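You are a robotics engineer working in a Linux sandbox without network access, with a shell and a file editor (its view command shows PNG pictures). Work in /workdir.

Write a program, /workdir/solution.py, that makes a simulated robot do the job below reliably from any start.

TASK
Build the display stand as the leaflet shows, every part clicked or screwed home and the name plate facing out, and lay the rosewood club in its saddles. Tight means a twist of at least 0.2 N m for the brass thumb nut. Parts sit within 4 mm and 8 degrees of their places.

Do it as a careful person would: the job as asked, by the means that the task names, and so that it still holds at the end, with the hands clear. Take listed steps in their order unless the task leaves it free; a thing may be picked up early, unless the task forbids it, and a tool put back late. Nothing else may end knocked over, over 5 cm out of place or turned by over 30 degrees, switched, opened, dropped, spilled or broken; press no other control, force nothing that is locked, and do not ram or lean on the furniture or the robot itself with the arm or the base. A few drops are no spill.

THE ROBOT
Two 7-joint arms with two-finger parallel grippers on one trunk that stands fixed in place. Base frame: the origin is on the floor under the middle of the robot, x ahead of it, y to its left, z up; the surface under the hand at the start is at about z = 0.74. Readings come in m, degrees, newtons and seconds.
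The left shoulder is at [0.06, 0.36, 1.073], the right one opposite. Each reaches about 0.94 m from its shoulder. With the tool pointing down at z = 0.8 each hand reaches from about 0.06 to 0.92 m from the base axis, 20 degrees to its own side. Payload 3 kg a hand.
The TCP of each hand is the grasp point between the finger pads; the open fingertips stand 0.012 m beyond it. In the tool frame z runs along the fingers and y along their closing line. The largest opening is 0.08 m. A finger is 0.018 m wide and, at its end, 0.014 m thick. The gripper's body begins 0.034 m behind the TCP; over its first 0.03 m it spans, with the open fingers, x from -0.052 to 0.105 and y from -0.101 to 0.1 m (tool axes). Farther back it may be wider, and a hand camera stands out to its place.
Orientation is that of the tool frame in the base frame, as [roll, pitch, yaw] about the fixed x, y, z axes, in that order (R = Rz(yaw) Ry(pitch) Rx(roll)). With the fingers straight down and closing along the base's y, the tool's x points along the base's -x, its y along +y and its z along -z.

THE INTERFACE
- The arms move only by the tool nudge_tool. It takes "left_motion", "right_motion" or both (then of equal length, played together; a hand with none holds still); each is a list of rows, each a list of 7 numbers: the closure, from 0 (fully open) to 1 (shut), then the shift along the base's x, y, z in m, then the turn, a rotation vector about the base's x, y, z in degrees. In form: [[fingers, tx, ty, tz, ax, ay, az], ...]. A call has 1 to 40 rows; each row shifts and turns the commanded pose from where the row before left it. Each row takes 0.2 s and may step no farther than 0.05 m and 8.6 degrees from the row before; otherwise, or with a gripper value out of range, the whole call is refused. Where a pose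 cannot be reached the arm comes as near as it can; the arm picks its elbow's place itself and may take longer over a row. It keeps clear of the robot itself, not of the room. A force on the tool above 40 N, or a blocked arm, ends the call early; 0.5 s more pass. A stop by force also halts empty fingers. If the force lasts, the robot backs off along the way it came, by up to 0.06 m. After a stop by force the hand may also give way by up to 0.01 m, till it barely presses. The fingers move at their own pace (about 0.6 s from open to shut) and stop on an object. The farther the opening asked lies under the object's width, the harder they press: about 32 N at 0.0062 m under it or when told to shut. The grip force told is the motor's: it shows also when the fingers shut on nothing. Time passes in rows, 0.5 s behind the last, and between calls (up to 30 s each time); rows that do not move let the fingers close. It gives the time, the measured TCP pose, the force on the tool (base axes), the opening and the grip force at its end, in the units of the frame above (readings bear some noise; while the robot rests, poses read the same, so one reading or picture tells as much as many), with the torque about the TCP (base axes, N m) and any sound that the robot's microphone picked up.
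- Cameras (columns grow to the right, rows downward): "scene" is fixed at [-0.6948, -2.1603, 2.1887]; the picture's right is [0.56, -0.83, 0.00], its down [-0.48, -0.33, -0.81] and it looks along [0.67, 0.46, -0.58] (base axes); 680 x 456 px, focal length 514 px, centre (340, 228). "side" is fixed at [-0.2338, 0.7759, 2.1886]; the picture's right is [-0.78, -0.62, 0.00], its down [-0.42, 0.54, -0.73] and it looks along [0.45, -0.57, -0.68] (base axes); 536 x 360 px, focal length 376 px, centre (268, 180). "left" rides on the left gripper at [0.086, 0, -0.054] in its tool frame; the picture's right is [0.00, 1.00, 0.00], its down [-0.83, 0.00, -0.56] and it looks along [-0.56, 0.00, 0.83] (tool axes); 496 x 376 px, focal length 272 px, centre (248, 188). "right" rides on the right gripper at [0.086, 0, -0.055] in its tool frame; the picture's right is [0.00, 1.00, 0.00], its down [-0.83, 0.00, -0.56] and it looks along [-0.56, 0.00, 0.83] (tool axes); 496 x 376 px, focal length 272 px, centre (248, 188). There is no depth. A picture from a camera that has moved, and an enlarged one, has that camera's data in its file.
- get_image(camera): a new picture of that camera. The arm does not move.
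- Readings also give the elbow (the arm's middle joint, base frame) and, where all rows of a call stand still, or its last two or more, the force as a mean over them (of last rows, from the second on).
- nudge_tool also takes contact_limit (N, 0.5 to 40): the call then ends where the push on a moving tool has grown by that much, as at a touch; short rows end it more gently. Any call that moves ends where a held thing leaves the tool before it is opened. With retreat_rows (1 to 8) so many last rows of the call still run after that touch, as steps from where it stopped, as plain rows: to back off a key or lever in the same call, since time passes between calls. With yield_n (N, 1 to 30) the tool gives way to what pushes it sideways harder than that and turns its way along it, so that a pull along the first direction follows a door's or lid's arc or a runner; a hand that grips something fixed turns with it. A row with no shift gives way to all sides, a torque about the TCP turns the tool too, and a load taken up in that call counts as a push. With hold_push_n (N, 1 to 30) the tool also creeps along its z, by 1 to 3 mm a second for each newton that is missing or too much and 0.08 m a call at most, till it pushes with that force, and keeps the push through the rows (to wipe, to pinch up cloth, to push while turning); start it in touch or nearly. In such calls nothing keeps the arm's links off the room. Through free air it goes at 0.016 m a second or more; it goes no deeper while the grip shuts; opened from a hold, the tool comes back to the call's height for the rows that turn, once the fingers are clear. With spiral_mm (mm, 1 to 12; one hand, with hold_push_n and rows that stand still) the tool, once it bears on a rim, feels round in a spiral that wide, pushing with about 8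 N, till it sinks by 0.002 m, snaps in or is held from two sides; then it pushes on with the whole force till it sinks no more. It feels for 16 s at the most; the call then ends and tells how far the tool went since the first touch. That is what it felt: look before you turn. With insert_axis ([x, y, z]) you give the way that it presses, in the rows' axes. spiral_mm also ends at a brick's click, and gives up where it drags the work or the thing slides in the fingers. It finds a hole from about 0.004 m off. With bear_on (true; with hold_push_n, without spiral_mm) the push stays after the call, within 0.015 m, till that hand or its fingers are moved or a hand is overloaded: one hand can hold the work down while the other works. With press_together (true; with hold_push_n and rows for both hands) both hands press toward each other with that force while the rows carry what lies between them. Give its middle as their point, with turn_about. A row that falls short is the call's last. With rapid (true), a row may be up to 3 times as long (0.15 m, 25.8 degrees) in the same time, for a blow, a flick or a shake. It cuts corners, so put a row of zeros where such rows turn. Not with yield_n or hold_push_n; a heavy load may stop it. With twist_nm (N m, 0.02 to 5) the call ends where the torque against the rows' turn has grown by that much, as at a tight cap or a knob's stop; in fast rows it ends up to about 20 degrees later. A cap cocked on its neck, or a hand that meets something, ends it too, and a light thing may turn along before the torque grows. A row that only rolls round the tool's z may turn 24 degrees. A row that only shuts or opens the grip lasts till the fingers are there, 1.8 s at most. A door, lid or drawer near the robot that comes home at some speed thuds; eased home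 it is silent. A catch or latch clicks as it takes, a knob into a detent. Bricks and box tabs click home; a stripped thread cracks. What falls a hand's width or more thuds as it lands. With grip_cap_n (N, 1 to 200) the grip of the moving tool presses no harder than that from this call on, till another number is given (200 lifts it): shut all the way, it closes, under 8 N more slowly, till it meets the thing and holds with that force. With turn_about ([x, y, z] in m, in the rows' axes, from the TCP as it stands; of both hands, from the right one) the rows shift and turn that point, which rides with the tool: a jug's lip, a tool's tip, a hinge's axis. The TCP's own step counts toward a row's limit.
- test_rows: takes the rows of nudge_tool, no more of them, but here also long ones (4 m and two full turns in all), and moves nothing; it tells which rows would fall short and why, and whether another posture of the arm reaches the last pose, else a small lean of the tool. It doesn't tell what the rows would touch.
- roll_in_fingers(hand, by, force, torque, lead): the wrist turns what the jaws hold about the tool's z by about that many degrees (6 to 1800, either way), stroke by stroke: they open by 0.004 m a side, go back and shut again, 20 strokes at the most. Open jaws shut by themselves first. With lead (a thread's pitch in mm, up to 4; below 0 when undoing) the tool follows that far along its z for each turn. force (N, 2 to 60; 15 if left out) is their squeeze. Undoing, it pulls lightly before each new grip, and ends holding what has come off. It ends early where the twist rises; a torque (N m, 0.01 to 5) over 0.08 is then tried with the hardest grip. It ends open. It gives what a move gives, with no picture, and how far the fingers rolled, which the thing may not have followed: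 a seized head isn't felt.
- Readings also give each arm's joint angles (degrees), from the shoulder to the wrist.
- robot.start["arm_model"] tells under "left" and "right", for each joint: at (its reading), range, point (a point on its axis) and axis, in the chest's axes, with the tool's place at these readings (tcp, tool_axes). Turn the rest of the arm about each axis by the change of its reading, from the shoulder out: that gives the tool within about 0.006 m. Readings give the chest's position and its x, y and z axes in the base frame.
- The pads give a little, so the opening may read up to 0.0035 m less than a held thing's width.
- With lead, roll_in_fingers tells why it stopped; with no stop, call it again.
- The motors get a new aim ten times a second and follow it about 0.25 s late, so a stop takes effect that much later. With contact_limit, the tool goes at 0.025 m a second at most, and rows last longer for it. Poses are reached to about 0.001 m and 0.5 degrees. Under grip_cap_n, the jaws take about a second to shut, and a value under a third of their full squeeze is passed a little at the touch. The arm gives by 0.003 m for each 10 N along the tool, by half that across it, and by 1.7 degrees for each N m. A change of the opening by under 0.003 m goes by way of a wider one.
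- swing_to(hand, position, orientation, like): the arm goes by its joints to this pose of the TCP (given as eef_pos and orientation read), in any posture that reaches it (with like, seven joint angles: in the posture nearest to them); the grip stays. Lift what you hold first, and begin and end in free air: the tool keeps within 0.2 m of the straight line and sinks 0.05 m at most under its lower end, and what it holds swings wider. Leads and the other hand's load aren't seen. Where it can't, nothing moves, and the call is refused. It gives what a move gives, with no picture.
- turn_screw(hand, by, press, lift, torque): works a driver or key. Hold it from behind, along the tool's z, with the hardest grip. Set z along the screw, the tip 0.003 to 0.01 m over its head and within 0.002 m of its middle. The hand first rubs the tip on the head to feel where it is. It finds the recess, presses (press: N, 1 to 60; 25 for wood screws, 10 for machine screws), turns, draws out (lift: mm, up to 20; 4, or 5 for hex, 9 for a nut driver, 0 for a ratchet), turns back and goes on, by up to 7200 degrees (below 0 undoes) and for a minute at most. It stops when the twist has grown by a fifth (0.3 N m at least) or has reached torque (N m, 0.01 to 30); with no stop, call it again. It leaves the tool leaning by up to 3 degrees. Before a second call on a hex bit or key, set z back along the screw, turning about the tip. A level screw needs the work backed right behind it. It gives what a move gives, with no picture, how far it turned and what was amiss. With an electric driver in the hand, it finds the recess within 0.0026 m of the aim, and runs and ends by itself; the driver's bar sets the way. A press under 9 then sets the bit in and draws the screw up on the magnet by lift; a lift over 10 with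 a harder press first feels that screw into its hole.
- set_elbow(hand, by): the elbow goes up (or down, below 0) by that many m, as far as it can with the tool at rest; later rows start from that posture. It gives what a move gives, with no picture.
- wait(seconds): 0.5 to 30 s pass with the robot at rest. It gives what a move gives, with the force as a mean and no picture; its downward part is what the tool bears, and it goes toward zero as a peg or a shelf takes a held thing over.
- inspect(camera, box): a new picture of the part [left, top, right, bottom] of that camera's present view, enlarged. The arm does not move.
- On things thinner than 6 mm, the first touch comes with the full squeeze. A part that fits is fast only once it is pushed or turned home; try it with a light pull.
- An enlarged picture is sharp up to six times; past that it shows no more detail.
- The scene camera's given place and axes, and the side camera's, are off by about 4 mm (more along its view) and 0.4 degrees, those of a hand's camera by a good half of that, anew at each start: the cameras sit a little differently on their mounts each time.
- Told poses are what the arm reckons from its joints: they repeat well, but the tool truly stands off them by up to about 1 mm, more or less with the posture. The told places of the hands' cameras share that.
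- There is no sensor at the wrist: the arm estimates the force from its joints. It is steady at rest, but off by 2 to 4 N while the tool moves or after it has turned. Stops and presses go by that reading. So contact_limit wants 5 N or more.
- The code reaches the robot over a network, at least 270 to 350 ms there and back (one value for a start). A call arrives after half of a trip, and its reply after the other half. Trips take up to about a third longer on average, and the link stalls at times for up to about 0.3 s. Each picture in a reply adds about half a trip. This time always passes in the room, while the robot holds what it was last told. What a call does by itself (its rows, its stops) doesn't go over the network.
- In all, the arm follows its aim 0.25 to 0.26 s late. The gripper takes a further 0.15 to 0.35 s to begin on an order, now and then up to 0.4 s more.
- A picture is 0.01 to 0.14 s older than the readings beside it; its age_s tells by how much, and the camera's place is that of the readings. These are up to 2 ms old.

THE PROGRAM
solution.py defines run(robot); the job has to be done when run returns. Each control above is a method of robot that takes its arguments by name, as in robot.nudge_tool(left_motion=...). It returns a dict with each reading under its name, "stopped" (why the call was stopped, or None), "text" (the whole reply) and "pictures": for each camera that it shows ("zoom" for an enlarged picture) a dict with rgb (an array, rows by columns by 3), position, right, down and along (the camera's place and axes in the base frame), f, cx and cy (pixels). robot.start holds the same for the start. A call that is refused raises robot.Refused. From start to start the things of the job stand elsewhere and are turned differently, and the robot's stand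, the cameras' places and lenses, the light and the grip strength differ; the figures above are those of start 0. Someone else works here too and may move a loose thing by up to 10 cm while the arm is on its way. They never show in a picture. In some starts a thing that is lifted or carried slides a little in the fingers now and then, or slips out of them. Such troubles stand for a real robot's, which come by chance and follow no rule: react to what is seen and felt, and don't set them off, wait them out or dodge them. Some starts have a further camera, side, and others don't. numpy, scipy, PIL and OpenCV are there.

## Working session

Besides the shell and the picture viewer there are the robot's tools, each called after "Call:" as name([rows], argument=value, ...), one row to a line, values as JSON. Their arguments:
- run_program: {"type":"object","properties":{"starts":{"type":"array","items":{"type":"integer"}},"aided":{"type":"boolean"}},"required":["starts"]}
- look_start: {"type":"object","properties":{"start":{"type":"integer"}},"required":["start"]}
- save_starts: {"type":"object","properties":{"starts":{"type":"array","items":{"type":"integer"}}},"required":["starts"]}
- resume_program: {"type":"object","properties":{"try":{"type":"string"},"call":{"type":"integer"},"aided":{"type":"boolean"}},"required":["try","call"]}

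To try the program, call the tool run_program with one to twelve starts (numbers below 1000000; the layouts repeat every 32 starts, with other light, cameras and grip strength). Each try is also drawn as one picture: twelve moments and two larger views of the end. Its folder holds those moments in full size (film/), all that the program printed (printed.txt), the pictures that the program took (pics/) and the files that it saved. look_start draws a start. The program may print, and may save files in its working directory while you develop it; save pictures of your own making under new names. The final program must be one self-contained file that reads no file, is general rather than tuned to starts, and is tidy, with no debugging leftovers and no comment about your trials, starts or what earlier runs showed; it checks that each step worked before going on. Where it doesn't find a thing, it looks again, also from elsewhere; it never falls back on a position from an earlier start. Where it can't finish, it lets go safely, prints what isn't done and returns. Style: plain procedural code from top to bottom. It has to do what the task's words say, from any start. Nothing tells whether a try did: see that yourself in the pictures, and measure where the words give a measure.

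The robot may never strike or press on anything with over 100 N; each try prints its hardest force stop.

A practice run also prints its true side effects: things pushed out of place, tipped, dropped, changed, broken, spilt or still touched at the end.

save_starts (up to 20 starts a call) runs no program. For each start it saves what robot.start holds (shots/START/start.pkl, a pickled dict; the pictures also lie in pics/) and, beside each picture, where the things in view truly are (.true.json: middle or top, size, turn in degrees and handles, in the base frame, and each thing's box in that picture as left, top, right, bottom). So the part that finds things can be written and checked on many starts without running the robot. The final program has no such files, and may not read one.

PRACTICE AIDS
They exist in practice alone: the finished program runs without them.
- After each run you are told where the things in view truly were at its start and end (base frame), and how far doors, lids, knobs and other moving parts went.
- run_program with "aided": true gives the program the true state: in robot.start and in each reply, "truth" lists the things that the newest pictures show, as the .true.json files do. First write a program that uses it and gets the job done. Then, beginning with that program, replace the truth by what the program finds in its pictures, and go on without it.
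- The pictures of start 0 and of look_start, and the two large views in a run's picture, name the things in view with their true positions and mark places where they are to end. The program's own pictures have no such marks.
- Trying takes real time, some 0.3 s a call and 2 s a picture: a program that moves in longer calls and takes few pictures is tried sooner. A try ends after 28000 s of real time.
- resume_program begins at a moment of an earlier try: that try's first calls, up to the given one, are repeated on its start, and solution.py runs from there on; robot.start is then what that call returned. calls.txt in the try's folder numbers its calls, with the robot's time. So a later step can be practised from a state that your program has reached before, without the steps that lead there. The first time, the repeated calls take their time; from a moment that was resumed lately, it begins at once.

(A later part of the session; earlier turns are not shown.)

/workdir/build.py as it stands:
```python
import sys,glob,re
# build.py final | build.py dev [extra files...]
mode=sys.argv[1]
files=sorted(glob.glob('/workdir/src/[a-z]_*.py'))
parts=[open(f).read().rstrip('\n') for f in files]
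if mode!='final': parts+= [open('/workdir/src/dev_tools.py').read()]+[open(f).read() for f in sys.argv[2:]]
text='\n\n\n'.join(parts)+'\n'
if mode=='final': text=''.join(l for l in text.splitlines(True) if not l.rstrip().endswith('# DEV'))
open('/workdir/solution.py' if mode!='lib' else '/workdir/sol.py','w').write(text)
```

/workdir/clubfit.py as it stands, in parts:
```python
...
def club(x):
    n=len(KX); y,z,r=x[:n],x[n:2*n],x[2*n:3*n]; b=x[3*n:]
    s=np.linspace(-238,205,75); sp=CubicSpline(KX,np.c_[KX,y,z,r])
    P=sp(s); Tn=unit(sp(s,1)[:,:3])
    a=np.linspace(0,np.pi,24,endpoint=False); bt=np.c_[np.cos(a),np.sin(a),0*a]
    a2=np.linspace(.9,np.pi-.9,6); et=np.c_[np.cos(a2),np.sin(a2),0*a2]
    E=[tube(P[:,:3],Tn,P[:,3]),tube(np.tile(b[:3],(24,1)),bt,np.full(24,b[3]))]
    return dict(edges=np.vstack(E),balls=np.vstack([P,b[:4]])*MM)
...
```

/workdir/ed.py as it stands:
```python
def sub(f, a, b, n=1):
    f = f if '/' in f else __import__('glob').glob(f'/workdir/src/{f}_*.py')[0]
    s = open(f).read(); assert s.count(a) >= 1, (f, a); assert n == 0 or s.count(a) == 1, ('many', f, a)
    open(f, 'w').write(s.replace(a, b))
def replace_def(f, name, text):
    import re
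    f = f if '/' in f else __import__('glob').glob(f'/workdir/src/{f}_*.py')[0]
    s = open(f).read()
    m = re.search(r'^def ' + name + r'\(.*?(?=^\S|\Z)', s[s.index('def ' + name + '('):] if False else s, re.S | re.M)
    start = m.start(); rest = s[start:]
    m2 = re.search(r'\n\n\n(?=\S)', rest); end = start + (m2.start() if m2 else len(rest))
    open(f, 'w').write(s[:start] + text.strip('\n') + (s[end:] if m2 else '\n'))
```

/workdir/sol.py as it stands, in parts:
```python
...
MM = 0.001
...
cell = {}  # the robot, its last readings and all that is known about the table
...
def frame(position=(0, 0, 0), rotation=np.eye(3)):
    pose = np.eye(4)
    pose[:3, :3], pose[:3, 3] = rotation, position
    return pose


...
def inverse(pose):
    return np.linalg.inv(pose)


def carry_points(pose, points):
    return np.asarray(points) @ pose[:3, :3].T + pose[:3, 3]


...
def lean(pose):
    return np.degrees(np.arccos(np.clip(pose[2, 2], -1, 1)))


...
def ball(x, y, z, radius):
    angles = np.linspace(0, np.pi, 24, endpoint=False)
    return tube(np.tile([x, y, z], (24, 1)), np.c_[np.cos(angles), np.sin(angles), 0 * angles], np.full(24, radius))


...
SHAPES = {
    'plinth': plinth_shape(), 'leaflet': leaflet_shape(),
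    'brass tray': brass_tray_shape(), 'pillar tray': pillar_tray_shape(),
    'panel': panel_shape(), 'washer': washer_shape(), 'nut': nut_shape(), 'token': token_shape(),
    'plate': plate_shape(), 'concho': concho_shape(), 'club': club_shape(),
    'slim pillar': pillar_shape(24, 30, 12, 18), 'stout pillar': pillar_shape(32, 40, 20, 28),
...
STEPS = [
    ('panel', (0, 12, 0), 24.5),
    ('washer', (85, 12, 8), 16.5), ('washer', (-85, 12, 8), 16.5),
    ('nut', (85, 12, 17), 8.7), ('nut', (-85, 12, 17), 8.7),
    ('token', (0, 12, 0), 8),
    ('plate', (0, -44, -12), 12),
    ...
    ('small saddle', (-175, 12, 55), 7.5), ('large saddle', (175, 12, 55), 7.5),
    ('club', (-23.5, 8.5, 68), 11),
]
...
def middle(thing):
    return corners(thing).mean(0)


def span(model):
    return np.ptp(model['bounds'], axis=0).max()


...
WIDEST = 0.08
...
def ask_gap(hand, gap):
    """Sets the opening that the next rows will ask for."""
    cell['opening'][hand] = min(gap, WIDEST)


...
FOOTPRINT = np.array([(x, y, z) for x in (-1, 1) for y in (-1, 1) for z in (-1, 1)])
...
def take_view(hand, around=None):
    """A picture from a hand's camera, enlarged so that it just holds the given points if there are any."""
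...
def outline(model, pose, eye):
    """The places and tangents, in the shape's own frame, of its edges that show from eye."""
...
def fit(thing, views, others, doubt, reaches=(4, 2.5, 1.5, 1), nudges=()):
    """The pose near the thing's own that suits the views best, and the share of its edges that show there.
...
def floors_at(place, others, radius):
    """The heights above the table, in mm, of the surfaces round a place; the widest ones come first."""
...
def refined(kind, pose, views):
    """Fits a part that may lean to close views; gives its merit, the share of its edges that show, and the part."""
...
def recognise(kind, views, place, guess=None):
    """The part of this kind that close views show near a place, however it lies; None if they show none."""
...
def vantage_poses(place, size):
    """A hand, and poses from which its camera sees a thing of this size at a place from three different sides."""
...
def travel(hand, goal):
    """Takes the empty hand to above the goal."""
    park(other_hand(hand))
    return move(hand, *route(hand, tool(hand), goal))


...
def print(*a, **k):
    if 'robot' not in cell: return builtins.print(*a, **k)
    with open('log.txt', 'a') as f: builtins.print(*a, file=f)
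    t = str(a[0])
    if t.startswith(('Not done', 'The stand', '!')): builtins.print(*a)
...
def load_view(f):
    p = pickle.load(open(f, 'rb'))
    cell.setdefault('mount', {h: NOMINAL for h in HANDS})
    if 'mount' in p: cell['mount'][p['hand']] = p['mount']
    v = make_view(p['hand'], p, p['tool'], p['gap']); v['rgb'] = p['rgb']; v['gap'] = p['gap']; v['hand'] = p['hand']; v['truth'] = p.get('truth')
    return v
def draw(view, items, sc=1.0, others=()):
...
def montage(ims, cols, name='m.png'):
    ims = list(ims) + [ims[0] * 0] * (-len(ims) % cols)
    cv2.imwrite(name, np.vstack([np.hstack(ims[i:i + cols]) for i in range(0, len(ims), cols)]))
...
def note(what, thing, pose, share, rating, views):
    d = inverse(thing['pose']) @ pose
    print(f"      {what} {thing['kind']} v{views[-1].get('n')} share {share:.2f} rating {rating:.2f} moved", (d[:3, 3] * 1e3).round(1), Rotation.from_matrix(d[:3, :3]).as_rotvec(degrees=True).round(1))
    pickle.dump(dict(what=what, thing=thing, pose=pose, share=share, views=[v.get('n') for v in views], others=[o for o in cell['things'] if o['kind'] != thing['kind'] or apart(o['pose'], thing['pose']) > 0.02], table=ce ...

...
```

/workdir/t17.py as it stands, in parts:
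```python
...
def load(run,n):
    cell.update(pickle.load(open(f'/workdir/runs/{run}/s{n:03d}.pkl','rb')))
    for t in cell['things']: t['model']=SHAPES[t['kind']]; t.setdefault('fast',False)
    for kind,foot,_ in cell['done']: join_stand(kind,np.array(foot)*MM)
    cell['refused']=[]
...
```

View /workdir/m.png

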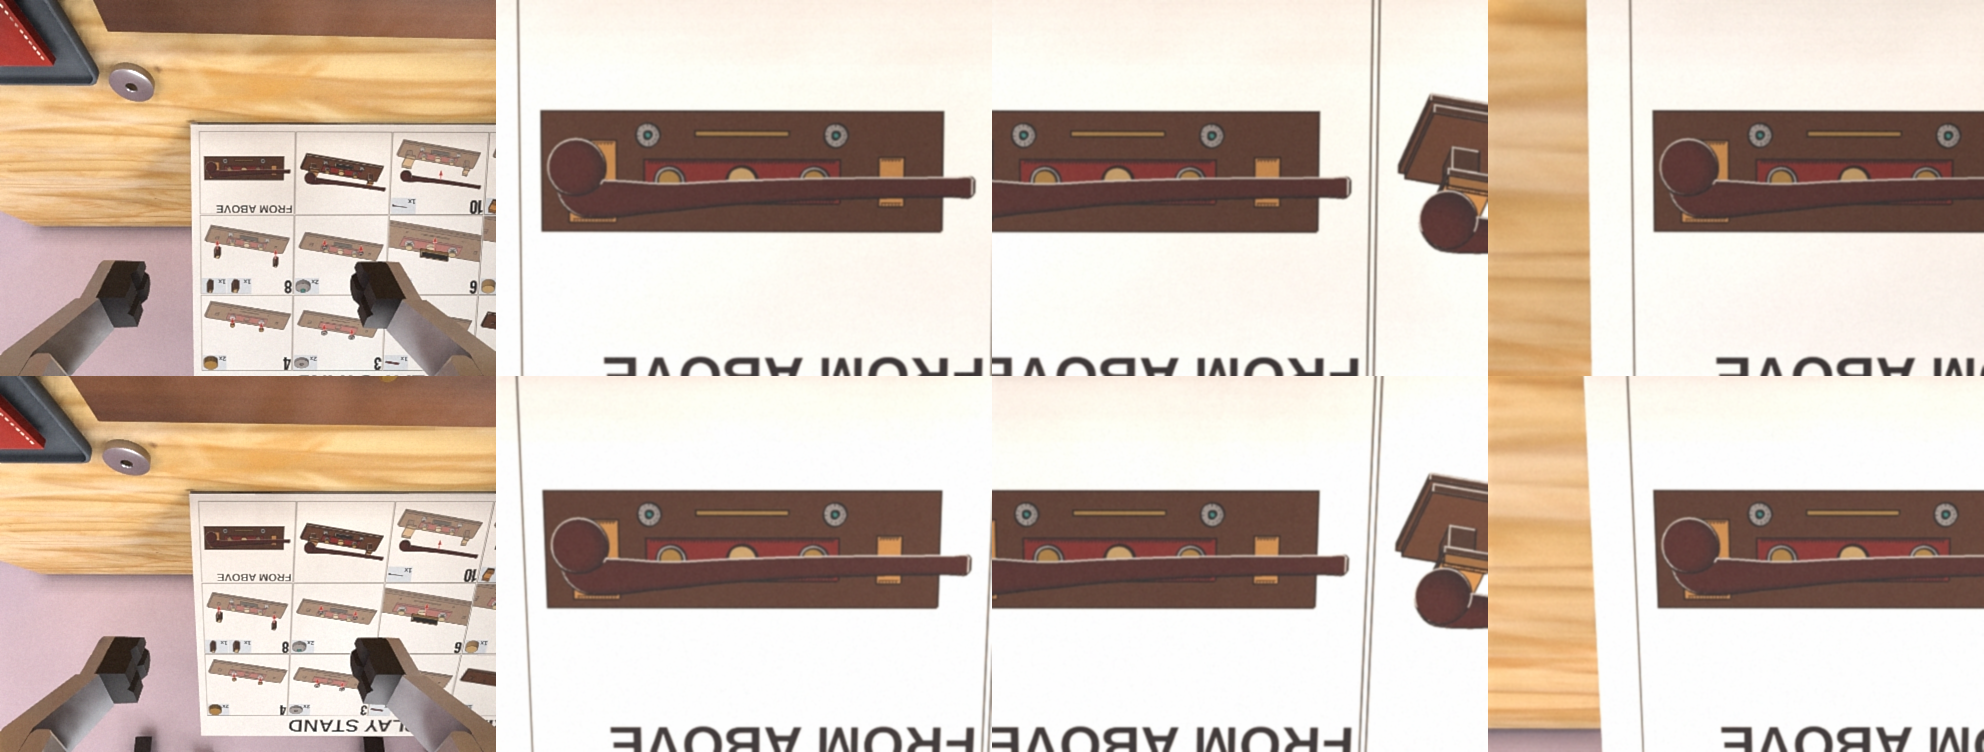

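```bash
cd /workdir && python - <<'E'
import cv2, numpy as np
im=cv2.imread('runs/036_start4/leaf1.png').astype(np.float32)
g=im.mean(2)
def cross(p,lo,hi,th):
    p=p[lo:hi]; i=np.nonzero((p[:-1]-th)*(p[1:]-th)<0)[0][0]; return lo+i+0.5+(th-p[i])/(p[i+1]-p[i])
L=[(cross(g[y],35,52,150),y+.5) for y in range(118,226,4)]
R=[(cross(g[y],440,456,150),y+.5) for y in list(range(118,170,4))+list(range(205,226,4))]
T=[(x+.5,cross(g[:,x],103,118,150)) for x in range(55,440,10)]
B=[(x+.5,cross(g[:,x],224,240,150)) for x in range(55,440,10)]
def ln(P):
    P=np.c_[np.array(P),np.ones(len(P))]; return np.linalg.svd(P)[2][-1]
def X(a,b):
    p=np.cross(ln(a),ln(b)); return p[:2]/p[2]
src=np.float32([X(L,T),X(R,T),X(R,B),X(L,B)]); print(src)
S=4; dst=np.float32([(-235,-70),(235,-70),(235,70),(-235,70)])
H=cv2.getPerspectiveTransform(src-0.5,((dst+(250,80))*S-0.5).astype(np.float32))
o=cv2.warpPerspective(im,H,(540*S,160*S),flags=cv2.INTER_CUBIC).clip(0,255).astype(np.uint8)
o=(255*(o/255.)**0.6).astype(np.uint8)
import sol
from sol import *
m=SHAPES['club']; pose=frame((-0.0235,0.0085,0.068))
P,_=outline(m,pose,np.array([0,0,100.])); P=carry_points(pose,P)*1e3
def dot(x,y,c): cv2.circle(o,(int(((-x+250)*S-.5)*16),int(((y+80)*S-.5)*16)),20,c,-1,cv2.LINE_AA,4)
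for x,y,_ in P: dot(x,y,(0,255,0))
for kind,foot,_ in STEPS[:-1]:
    p=frame(np.array(foot)*MM); P,_=outline(SHAPES[kind],p,np.array([0,0,100.]))
    for x,y,_ in carry_points(p,P)*1e3: dot(x,y,(255,255,0))
cv2.imwrite('m.png',np.vstack([cv2.resize(o[:,:640],None,fx=1.3,fy=1.3)[100:-30],cv2.resize(o[:,-640:],None,fx=1.3,fy=1.3)[250:-130]]))
E
```

```text
Traceback (most recent call last):
  File "<stdin>", line 8, in <module>
  File "<stdin>", line 5, in cross
IndexError: index 0 is out of bounds for axis 0 with size 0
```

View /workdir/m.png

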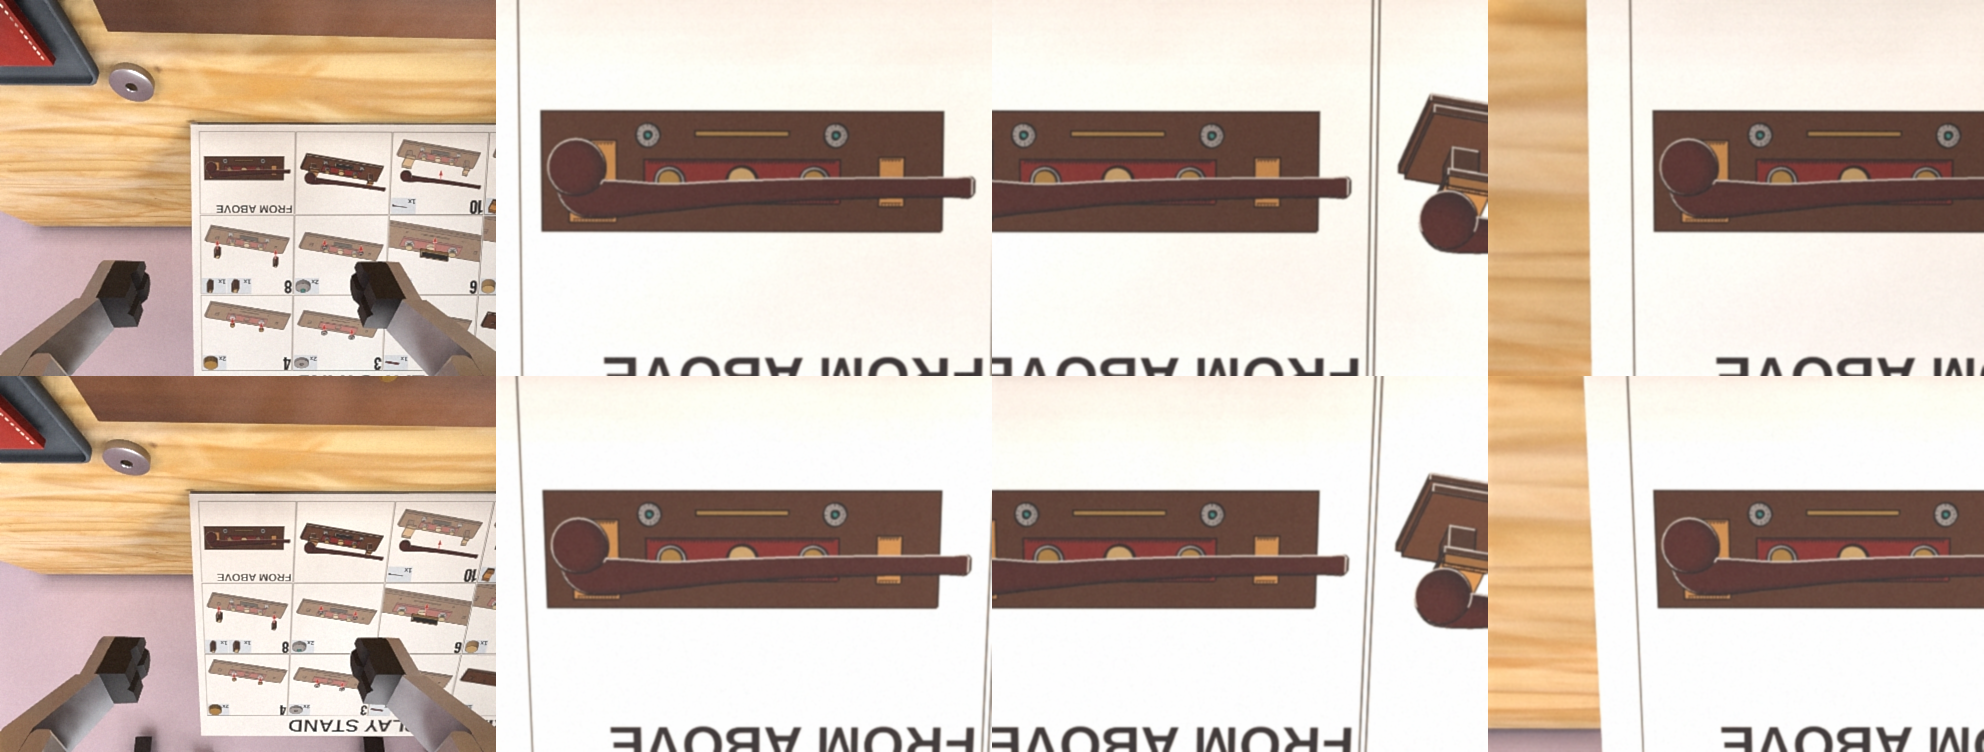

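```bash
cd /workdir && cat > t29.py <<'E'
import cv2, numpy as np
im=cv2.imread('runs/036_start4/leaf1.png').astype(np.float32)
g=im.mean(2)
def cross(p,lo,hi,th):
    th+=0.01; p=p[lo:hi]; i=np.nonzero((p[:-1]-th)*(p[1:]-th)<0)[0][0]; return lo+i+0.5+(th-p[i])/(p[i+1]-p[i])
L=[(cross(g[y],35,52,150),y+.5) for y in range(118,226,4)]
R=[(cross(g[y],440,456,150),y+.5) for y in list(range(118,170,4))+list(range(205,226,4))]
T=[(x+.5,cross(g[:,x],103,118,150)) for x in range(55,440,10)]
B=[(x+.5,cross(g[:,x],224,240,150)) for x in range(55,440,10)]
def ln(P):
    P=np.c_[np.array(P),np.ones(len(P))]; return np.linalg.svd(P)[2][-1]
def X(a,b):
    p=np.cross(ln(a),ln(b)); return p[:2]/p[2]
src=np.float32([X(L,T),X(R,T),X(R,B),X(L,B)]); print(src)
S=4; dst=np.float32([(-235,-70),(235,-70),(235,70),(-235,70)])
H=cv2.getPerspectiveTransform(src-0.5,((dst+(250,80))*S-0.5).astype(np.float32))
o=cv2.warpPerspective(im,H,(540*S,160*S),flags=cv2.INTER_CUBIC).clip(0,255).astype(np.uint8)
o=(255*(o/255.)**0.6).astype(np.uint8)
from sol import *
m=SHAPES['club']; pose=frame((-0.0235,0.0085,0.068))
P,_=outline(m,pose,np.array([0,0,100.])); P=carry_points(pose,P)*1e3
def dot(x,y,c): cv2.circle(o,(int(((-x+250)*S-.5)*16),int(((y+80)*S-.5)*16)),20,c,-1,cv2.LINE_AA,4)
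for x,y,_ in P: dot(x,y,(0,255,0))
for kind,foot,_ in STEPS[:-1]:
    p=frame(np.array(foot)*MM); P,_=outline(SHAPES[kind],p,np.array([0,0,100.]))
    for x,y,_ in carry_points(p,P)*1e3: dot(x,y,(255,255,0))
cv2.imwrite('m.png',np.hstack([cv2.resize(o[:,:640],None,fx=1.2,fy=1.2),cv2.resize(o[:,-640:],None,fx=1.2,fy=1.2)]))
E
python t29.py
```

```text
[[ 44.391556 110.07791 ]
 [448.23987  111.16021 ]
 [446.69174  232.80817 ]
 [ 45.65098  231.609   ]]
```

View /workdir/m.png

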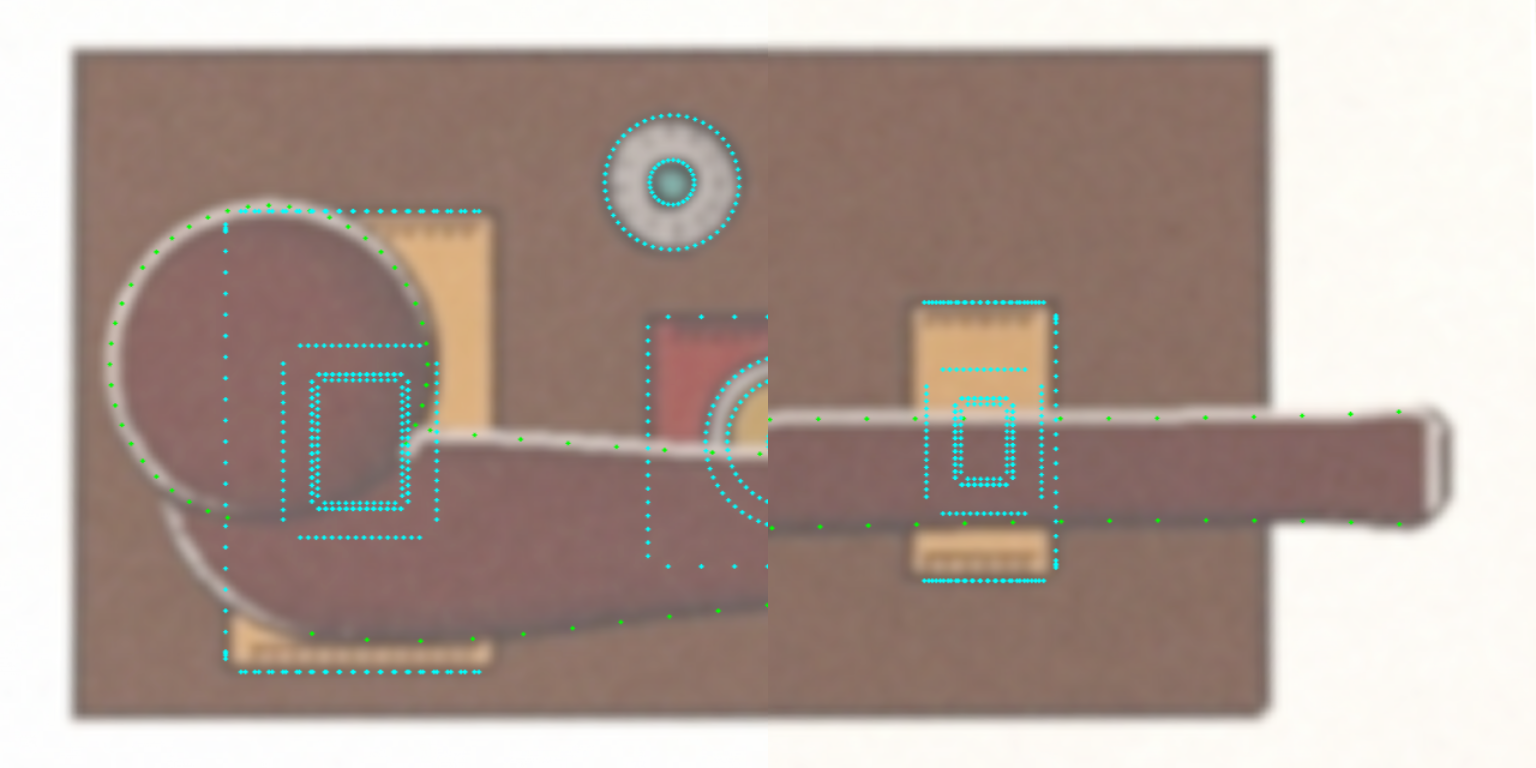

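```bash
cd /workdir && cat > t30.py <<'E'
from sol import *
import glob,sys
d='runs/'+sys.argv[1]
R=[pickle.load(open(f,'rb')) for f in sorted(glob.glob(d+'/n*_recognise.pkl'))]
r=[r for r in R if r['thing']['kind']=='club'][int(sys.argv[2])]
cell.update(table=r['table'],things=r['others'])
views=[load_view(f"{d}/v{n:03d}.pkl") for n in r['views']]
th=dict(r['thing'],pose=r['pose'])
st=[o for o in r['others'] if o['kind']=='plinth'][0]
for v in views[::3]:
    p,s=fit(st,[v],[th],(5,5,0.01,0.01,0.01,1),(5,3,2,1))
    print((v['pose'][:3,3]-middle(th)).round(3), v['hand'], ((inverse(st['pose'])@p)[:3,3]*1e3).round(1), s)
montage([cv2.resize(draw(v,[th],1,r['others']),(496,376)) for v in views],3)
E
python t30.py 034_start163 0
```

```text
[ 0.176 -0.     0.345] left [-0.6 -0.7 -0. ] 0.7265486607444022
[-0.167  0.283  0.328] left [0.9 2.1 0. ] 0.6758325662600473
[-0.166 -0.063  0.346] left [-1.5  2.4  0. ] 0.6708105923718454
```

View /workdir/m.png

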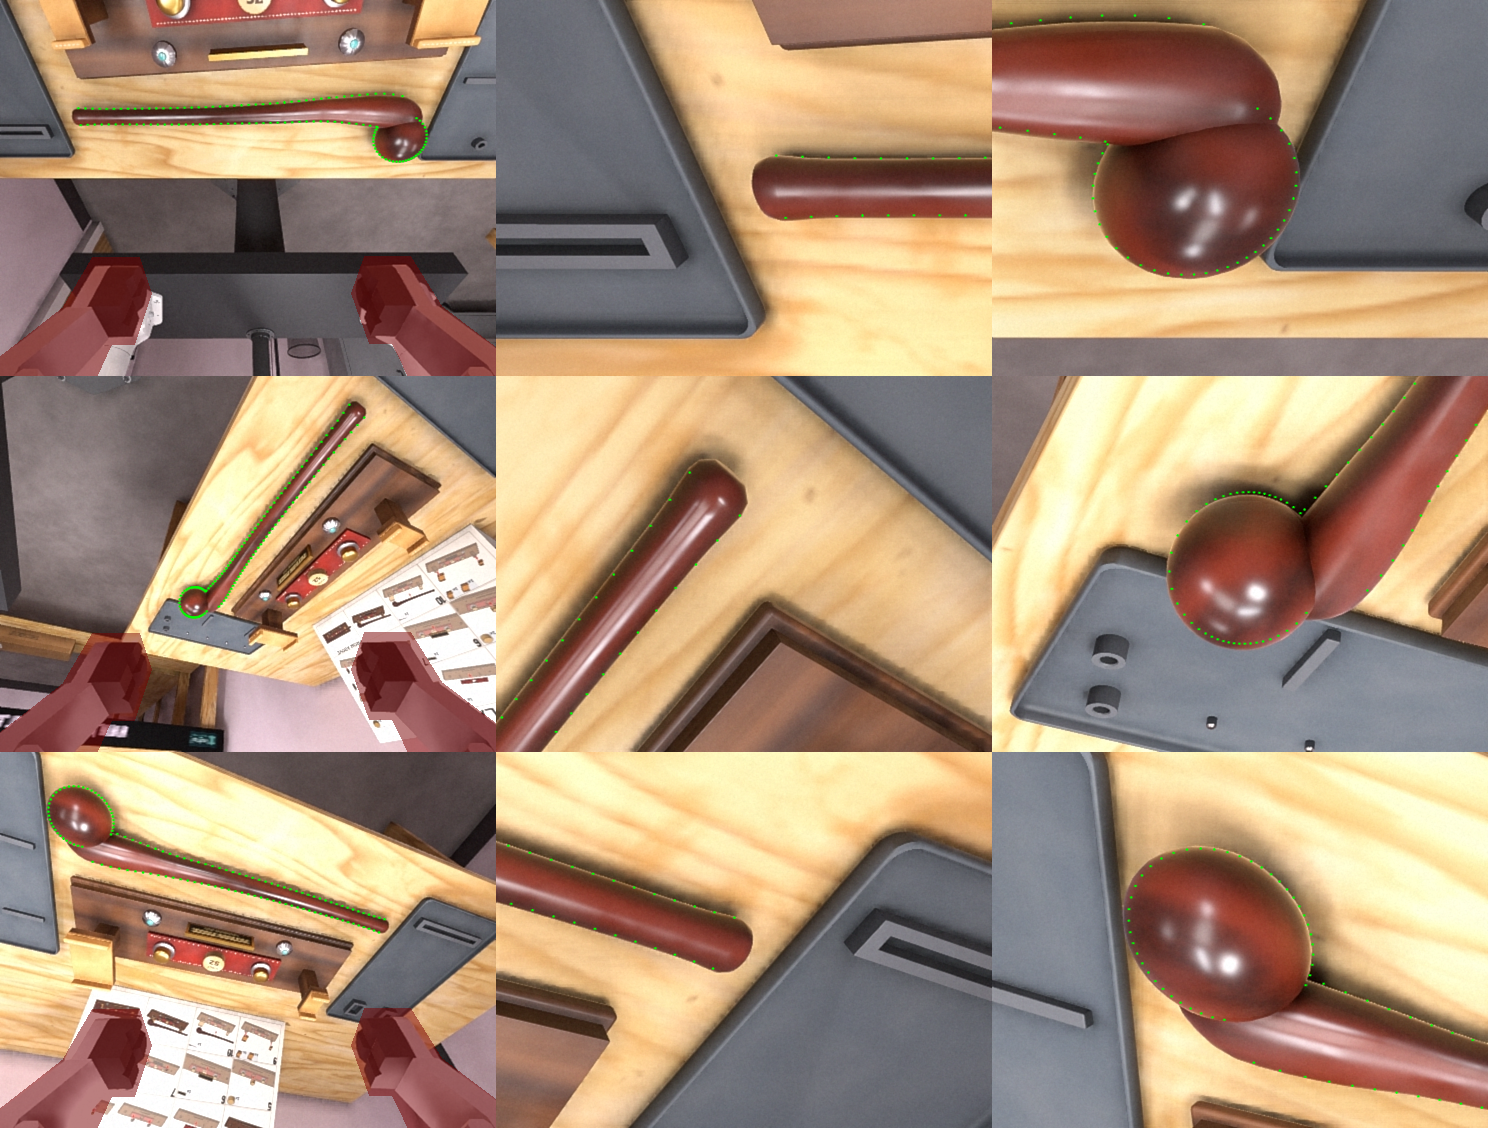

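```bash
cd /workdir && cat > t31.py <<'E'
from sol import *
import glob,sys
base=SHAPES['club']
def variant(*extra): return dict(base,edges=np.vstack([base['edges'],*extra]))
V={'old':base,'cap':variant(ball(-238,9,13,11.7)),'cap2':variant(ball(-238,9,13,12.2),ball(-238,9,13,12.2)),'cap3':variant(ball(-238.5,9,13,11.7))}
E={k:[] for k in V}
for d in sorted(sum([glob.glob('runs/'+a+'*') for a in sys.argv[1:]],[])):
    R=[pickle.load(open(f,'rb')) for f in sorted(glob.glob(d+'/n*_recognise.pkl'))]
    for r in [r for r in R if r['thing']['kind']=='club' and r['share']>0.5 and len(r['views'])==9 and lean(r['pose'])<8]:
        cell.update(table=r['table'],things=r['others'])
        views=[load_view(f"{d}/v{n:03d}.pkl") for n in r['views']]
        c=[t for v in views for t in v['truth'] or [] if t['name']=='rosewood club']
        if not c: continue
        line=d[5:]
        for k,m in V.items():
            SHAPES['club']=m
            _,s,p=refined('club',r['pose'],views)
            e=(middle(p)-c[-1]['centre'])@p['pose'][:3,:3]*1e3; E[k].append(e); line+=f' | {e.round(1)} {s:.2f}'
        print(line)
for k in E: print(k,np.mean(E[k],0).round(2),np.std(E[k],0).round(2))
E
python t31.py 031 032 033 034
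```

```text
032_start130 | [-2.7 -2.5  3.1] 0.56 | [-2.6 -2.1  3.3] 0.50 | [-2.3 -2.4  3.6] 0.48 | [-2.6 -2.2  3.2] 0.50
032_start130 | [-2.6  0.2 -2.4] 0.54 | [-2.7 -0.6 -3.1] 0.53 | [-3.3 -0.3 -2.8] 0.50 | [-2.6 -0.6 -3. ] 0.53
032_start137 | [ 0.5  0.5 -1. ] 0.72 | [ 0.1  0.3 -1.1] 0.69 | [ 0.4  0.6 -0.9] 0.69 | [ 0.5  0.5 -1. ] 0.70
032_start143 | [ 0.1 -0.8 -2.5] 0.80 | [-1.3 -0.  -2.2] 0.71 | [-1.1 -0.1 -2.2] 0.72 | [-0.8 -0.2 -2.2] 0.72
032_start143 | [ 0.3  0.8 -2.2] 0.68 | [-1.1  1.  -1.8] 0.63 | [-0.7  0.8 -1.8] 0.63 | [-0.6  0.9 -1.9] 0.63
032_start149 | [ 0.6 -0.9 -2. ] 0.74 | [-1.2 -0.5 -1.7] 0.68 | [-0.9 -0.5 -1.7] 0.71 | [-0.9 -0.5 -1.7] 0.69
032_start149 | [-0.7 -1.2 -1.4] 0.71 | [-1.1 -1.2 -1. ] 0.68 | [-0.9 -1.2 -1.1] 0.69 | [-0.8 -1.2 -1.1] 0.68
032_start152 | [ 0.3 -1.1 -1.5] 0.65 | [ 0.3 -1.  -1.2] 0.62 | [ 0.4 -0.8 -1.1] 0.62 | [ 0.4 -0.9 -1.1] 0.62
033_start130 | [-3.2 -1.3  2.3] 0.53 | [-3.1 -0.5  1.6] 0.50 | [-3.4 -0.4  1.6] 0.48 | [-3.3 -0.5  1.7] 0.49
033_start130 | [-3.5 -0.9  2.7] 0.52 | [-3.4 -0.9  2.7] 0.49 | [-3.4 -0.9  2.7] 0.46 | [-3.5 -0.9  2.7] 0.48
033_start130 | [-2.7  0.2 -2.3] 0.65 | [-2.5  0.5 -2.1] 0.61 | [-2.7  0.8 -1.8] 0.61 | [-2.5  0.4 -2.2] 0.61
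033_start130 | [-3.2  0.9 -1.9] 0.63 | [-3.2  1.  -1.7] 0.59 | [-3.1  0.9 -1.8] 0.59 | [-3.1  0.9 -1.8] 0.58
033_start130 | [-1.9 -0.8 -2.2] 0.65 | [-2.3 -0.3 -2. ] 0.58 | [-2.  -0.6 -2.1] 0.58 | [-1.9 -0.7 -2.1] 0.59
033_start130 | [-3.3  1.2 -1.7] 0.61 | [-3.3  1.2 -1.6] 0.56 | [-3.1  1.2 -1.7] 0.55 | [-3.2  1.2 -1.6] 0.56
033_start130 | [-2.3 -0.7 -1.8] 0.66 | [-2.3 -0.5 -1.6] 0.62 | [-1.8 -0.8 -1.5] 0.62 | [-1.9 -0.6 -1.7] 0.63
033_start130 | [-3.2  0.2 -1.9] 0.59 | [-2.9  0.3 -1.8] 0.55 | [-2.5  0.2 -2. ] 0.55 | [-2.7  0.  -2. ] 0.55
033_start130 | [-2.6  0.8 -1.6] 0.65 | [-2.6  0.8 -1.5] 0.61 | [-2.6  0.8 -1.5] 0.60 | [-2.5  0.7 -1.6] 0.61
033_start130 | [-3.   1.5 -1.7] 0.65 | [-3.   1.6 -1.6] 0.60 | [-2.9  1.5 -1.6] 0.59 | [-2.8  1.5 -1.7] 0.60
033_start130 | [-2.1  0.1 -2.1] 0.65 | [-2.2  0.9 -1.7] 0.60 | [-2.3  1.  -1.6] 0.59 | [-2.1  0.8 -1.8] 0.60
033_start130 | [-3.6  1.1 -1.7] 0.58 | [-3.7  1.2 -1.6] 0.53 | [-3.5  1.2 -1.6] 0.53 | [-3.6  1.2 -1.6] 0.53
033_start130 | [-2.8  0.1 -1.9] 0.64 | [-2.7  0.4 -1.8] 0.59 | [-2.7  0.8 -1.6] 0.59 | [-2.6  0.6 -1.8] 0.59
033_start130 | [-2.3  0.8 -2.5] 0.65 | [-2.2  1.5 -2.1] 0.61 | [-2.2  1.3 -2.2] 0.61 | [-2.1  1.3 -2.2] 0.61
033_start130 | [-2.9  1.2 -1.7] 0.61 | [-2.9  1.2 -1.7] 0.57 | [-2.7  1.1 -1.7] 0.56 | [-2.8  1.1 -1.7] 0.57
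034_start160 | [-0.7 -0.6 -3. ] 0.64 | [-1.  -0.4 -2.8] 0.61 | [-0.6 -0.5 -2.9] 0.58 | [-0.7 -0.5 -2.9] 0.61
034_start160 | [ 0.7  0.3 -2.5] 0.67 | [-1.2  0.2 -1.4] 0.63 | [-1.1  0.3 -1.7] 0.65 | [-0.8  0.2 -1.6] 0.63
034_start161 | [-0.4  0.   0.3] 0.75 | [-0.2  0.2  0.4] 0.71 | [0.  0.1 0.3] 0.69 | [-0.2  0.1  0.4] 0.71
034_start161 | [ 0.2 -0.9  0.1] 0.65 | [ 0.1 -1.4  0.8] 0.62 | [ 0.4 -1.2  0.7] 0.62 | [ 0.1 -1.3  0.7] 0.62
034_start161 | [-0.3 -1.2  0.9] 0.70 | [-0.1 -1.2  0.6] 0.67 | [ 0.3 -1.1  0.3] 0.67 | [-0.1 -1.1  0.6] 0.66
034_start162 | [-2.1 -0.4  1.3] 0.71 | [-1.9 -0.4  1.1] 0.67 | [-1.2 -0.8  0.8] 0.64 | [-1.9 -0.4  1.2] 0.67
034_start162 | [-0.8  0.2  0.5] 0.64 | [-0.7  0.2  0.5] 0.64 | [-0.2 -0.1  0.1] 0.63 | [-0.4  0.1  0.3] 0.63
034_start163 | [-3.3 -0.1  2.1] 0.71 | [-2.  -1.   1.3] 0.66 | [-0.9 -1.5  1. ] 0.64 | [-1.6 -1.1  1.2] 0.65
034_start163 | [-3.2  0.3  1.2] 0.66 | [-1.4  0.2  1.5] 0.68 | [-0.8  0.1  1.3] 0.66 | [-1.1  0.1  1.4] 0.67
034_start164 | [-1.2  0.3  0.1] 0.68 | [-1.3  0.4  0.1] 0.68 | [-1.1  0.4  0.1] 0.66 | [-0.9  0.3  0. ] 0.68
034_start164 | [-1.3 -0.  -0.1] 0.68 | [-1.5  0.   0. ] 0.65 | [-1.6  0.   0. ] 0.65 | [-1.3 -0.1 -0. ] 0.65
034_start165 | [-0.8  0.1 -0.2] 0.71 | [-0.9  0.3  0.2] 0.69 | [-0.9  0.2 -0. ] 0.71 | [-0.9  0.2  0.1] 0.70
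034_start165 | [-1.7  1.2  0.5] 0.66 | [-1.8  1.2  0.7] 0.65 | [-1.5  1.3  0.5] 0.66 | [-1.6  1.3  0.6] 0.65
034_start167 | [ 0.9 -0.4 -0.9] 0.78 | [-0.3  0.4 -0.2] 0.72 | [-0.2  0.3 -0.2] 0.71 | [-0.1  0.3 -0.2] 0.73
034_start167 | [-0.6 -0.6  0.8] 0.71 | [-1.5 -1.1  1.1] 0.65 | [-1.  -0.6  0.9] 0.69 | [-0.9 -0.7  1.1] 0.68
034_start168 | [-1.9 -0.2  0.1] 0.80 | [-1.9 -0.2  0.1] 0.76 | [-1.8 -0.2  0.1] 0.76 | [-1.7 -0.3  0.1] 0.76
034_start168 | [-1.7  0.5 -0.1] 0.71 | [-1.6  0.5 -0.1] 0.67 | [-1.3  0.3 -0.4] 0.65 | [-1.5  0.5 -0.2] 0.67
034_start169 | [-1.1 -1.1 -0.4] 0.72 | [-0.6 -0.6  0.1] 0.68 | [-0.5 -0.6  0.1] 0.66 | [-0.6 -0.6  0.1] 0.68
034_start169 | [-0.6 -0.3  0.7] 0.53 | [-0.5 -0.4  0.8] 0.53 | [ 0.4 -0.1  1. ] 0.52 | [-0.5 -0.4  0.8] 0.53
034_start169 | [ 1.7 -1.4  1. ] 0.56 | [ 1.8 -1.4  1. ] 0.55 | [ 1.8 -1.   0.5] 0.53 | [ 1.8 -1.5  1. ] 0.55
old [-1.51 -0.11 -0.65] [1.43 0.86 1.58]
cap [-1.65 -0.   -0.5 ] [1.17 0.87 1.48]
cap2 [-1.42 -0.02 -0.56] [1.27 0.87 1.45]
cap3 [-1.46 -0.05 -0.55] [1.21 0.86 1.49]
```

```bash
cd /workdir && python - <<'E'
from ed import *
replace_def('g', 'examine', '''
def views_round(place, size, details=()):
    """Views from three sides of a thing of this size at a place, with enlarged ones of the details' places."""
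    hand, poses = vantage_poses(place, size)
    views = []
    for pose in poses:
        ask_gap(hand, WIDEST)
        travel(hand, pose)
        views.append(take_view(hand, place + FOOTPRINT * (size * 0.6 + 0.025) * (1, 1, 0.4)))
        views += [take_view(hand, detail + 0.05 * FOOTPRINT) for detail in details]
    return views


def club_ends(pose):
    return carry_points(pose, SHAPES['club']['solids'][[0, -1], :3])


def sight_ball(club):
    """Corrects the club's place along its length from close views of its ball."""
    views = views_round(club_ends(club['pose'])[1], 0.07)
    pose, share = fit(club, views, cell['things'], (3, 2, 2, 0.01, 0.01, 0.01))
    if views: note('ball', club, pose, share, share, views)  # DEV
    if share > 0.4:
        club['pose'] = club['pose'] @ frame((inverse(club['pose']) @ pose)[:3, 3] * (1, 0, 0))


def examine(kind, place, guess=None):
    """Looks closely at a place, and takes in a part of this kind that lies there; gives it or None."""
    place = np.r_[place[:2], cell['table'] + floors_at(place, cell['things'], 0)[0] * MM + 0.01]
    views = views_round(place, span(SHAPES[kind]), club_ends(guess) if kind == 'club' and guess is not None else ())
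    part = recognise(kind, views, place, guess) if views else None
    if part and kind == 'club':
        sight_ball(part)
    print('! examine', kind, place[:2], part and (part['pose'][:3, 3], round(lean(part['pose']))))  # DEV
    if part:
        part['examined'] = True
        cell['things'].append(part)
    return part
''')
sub('b', "('club', (-23.5, 8.5, 68), 11)", "('club', (-23.2, 8.5, 68), 11)")
E
python build.py dev && python lint.py | grep -v "unused local"
```

```text
unused globals ['draw', 'montage', 'restore', 'shot', 'truth_things']
REDEFINED run
long lines [2101, 2112, 2114, 2130, 2131, 2132, 2134, 2143, 2155, 2160, 2163, 2169, 2176, 2179, 2180, 2200, 2208, 2214, 2218]
```

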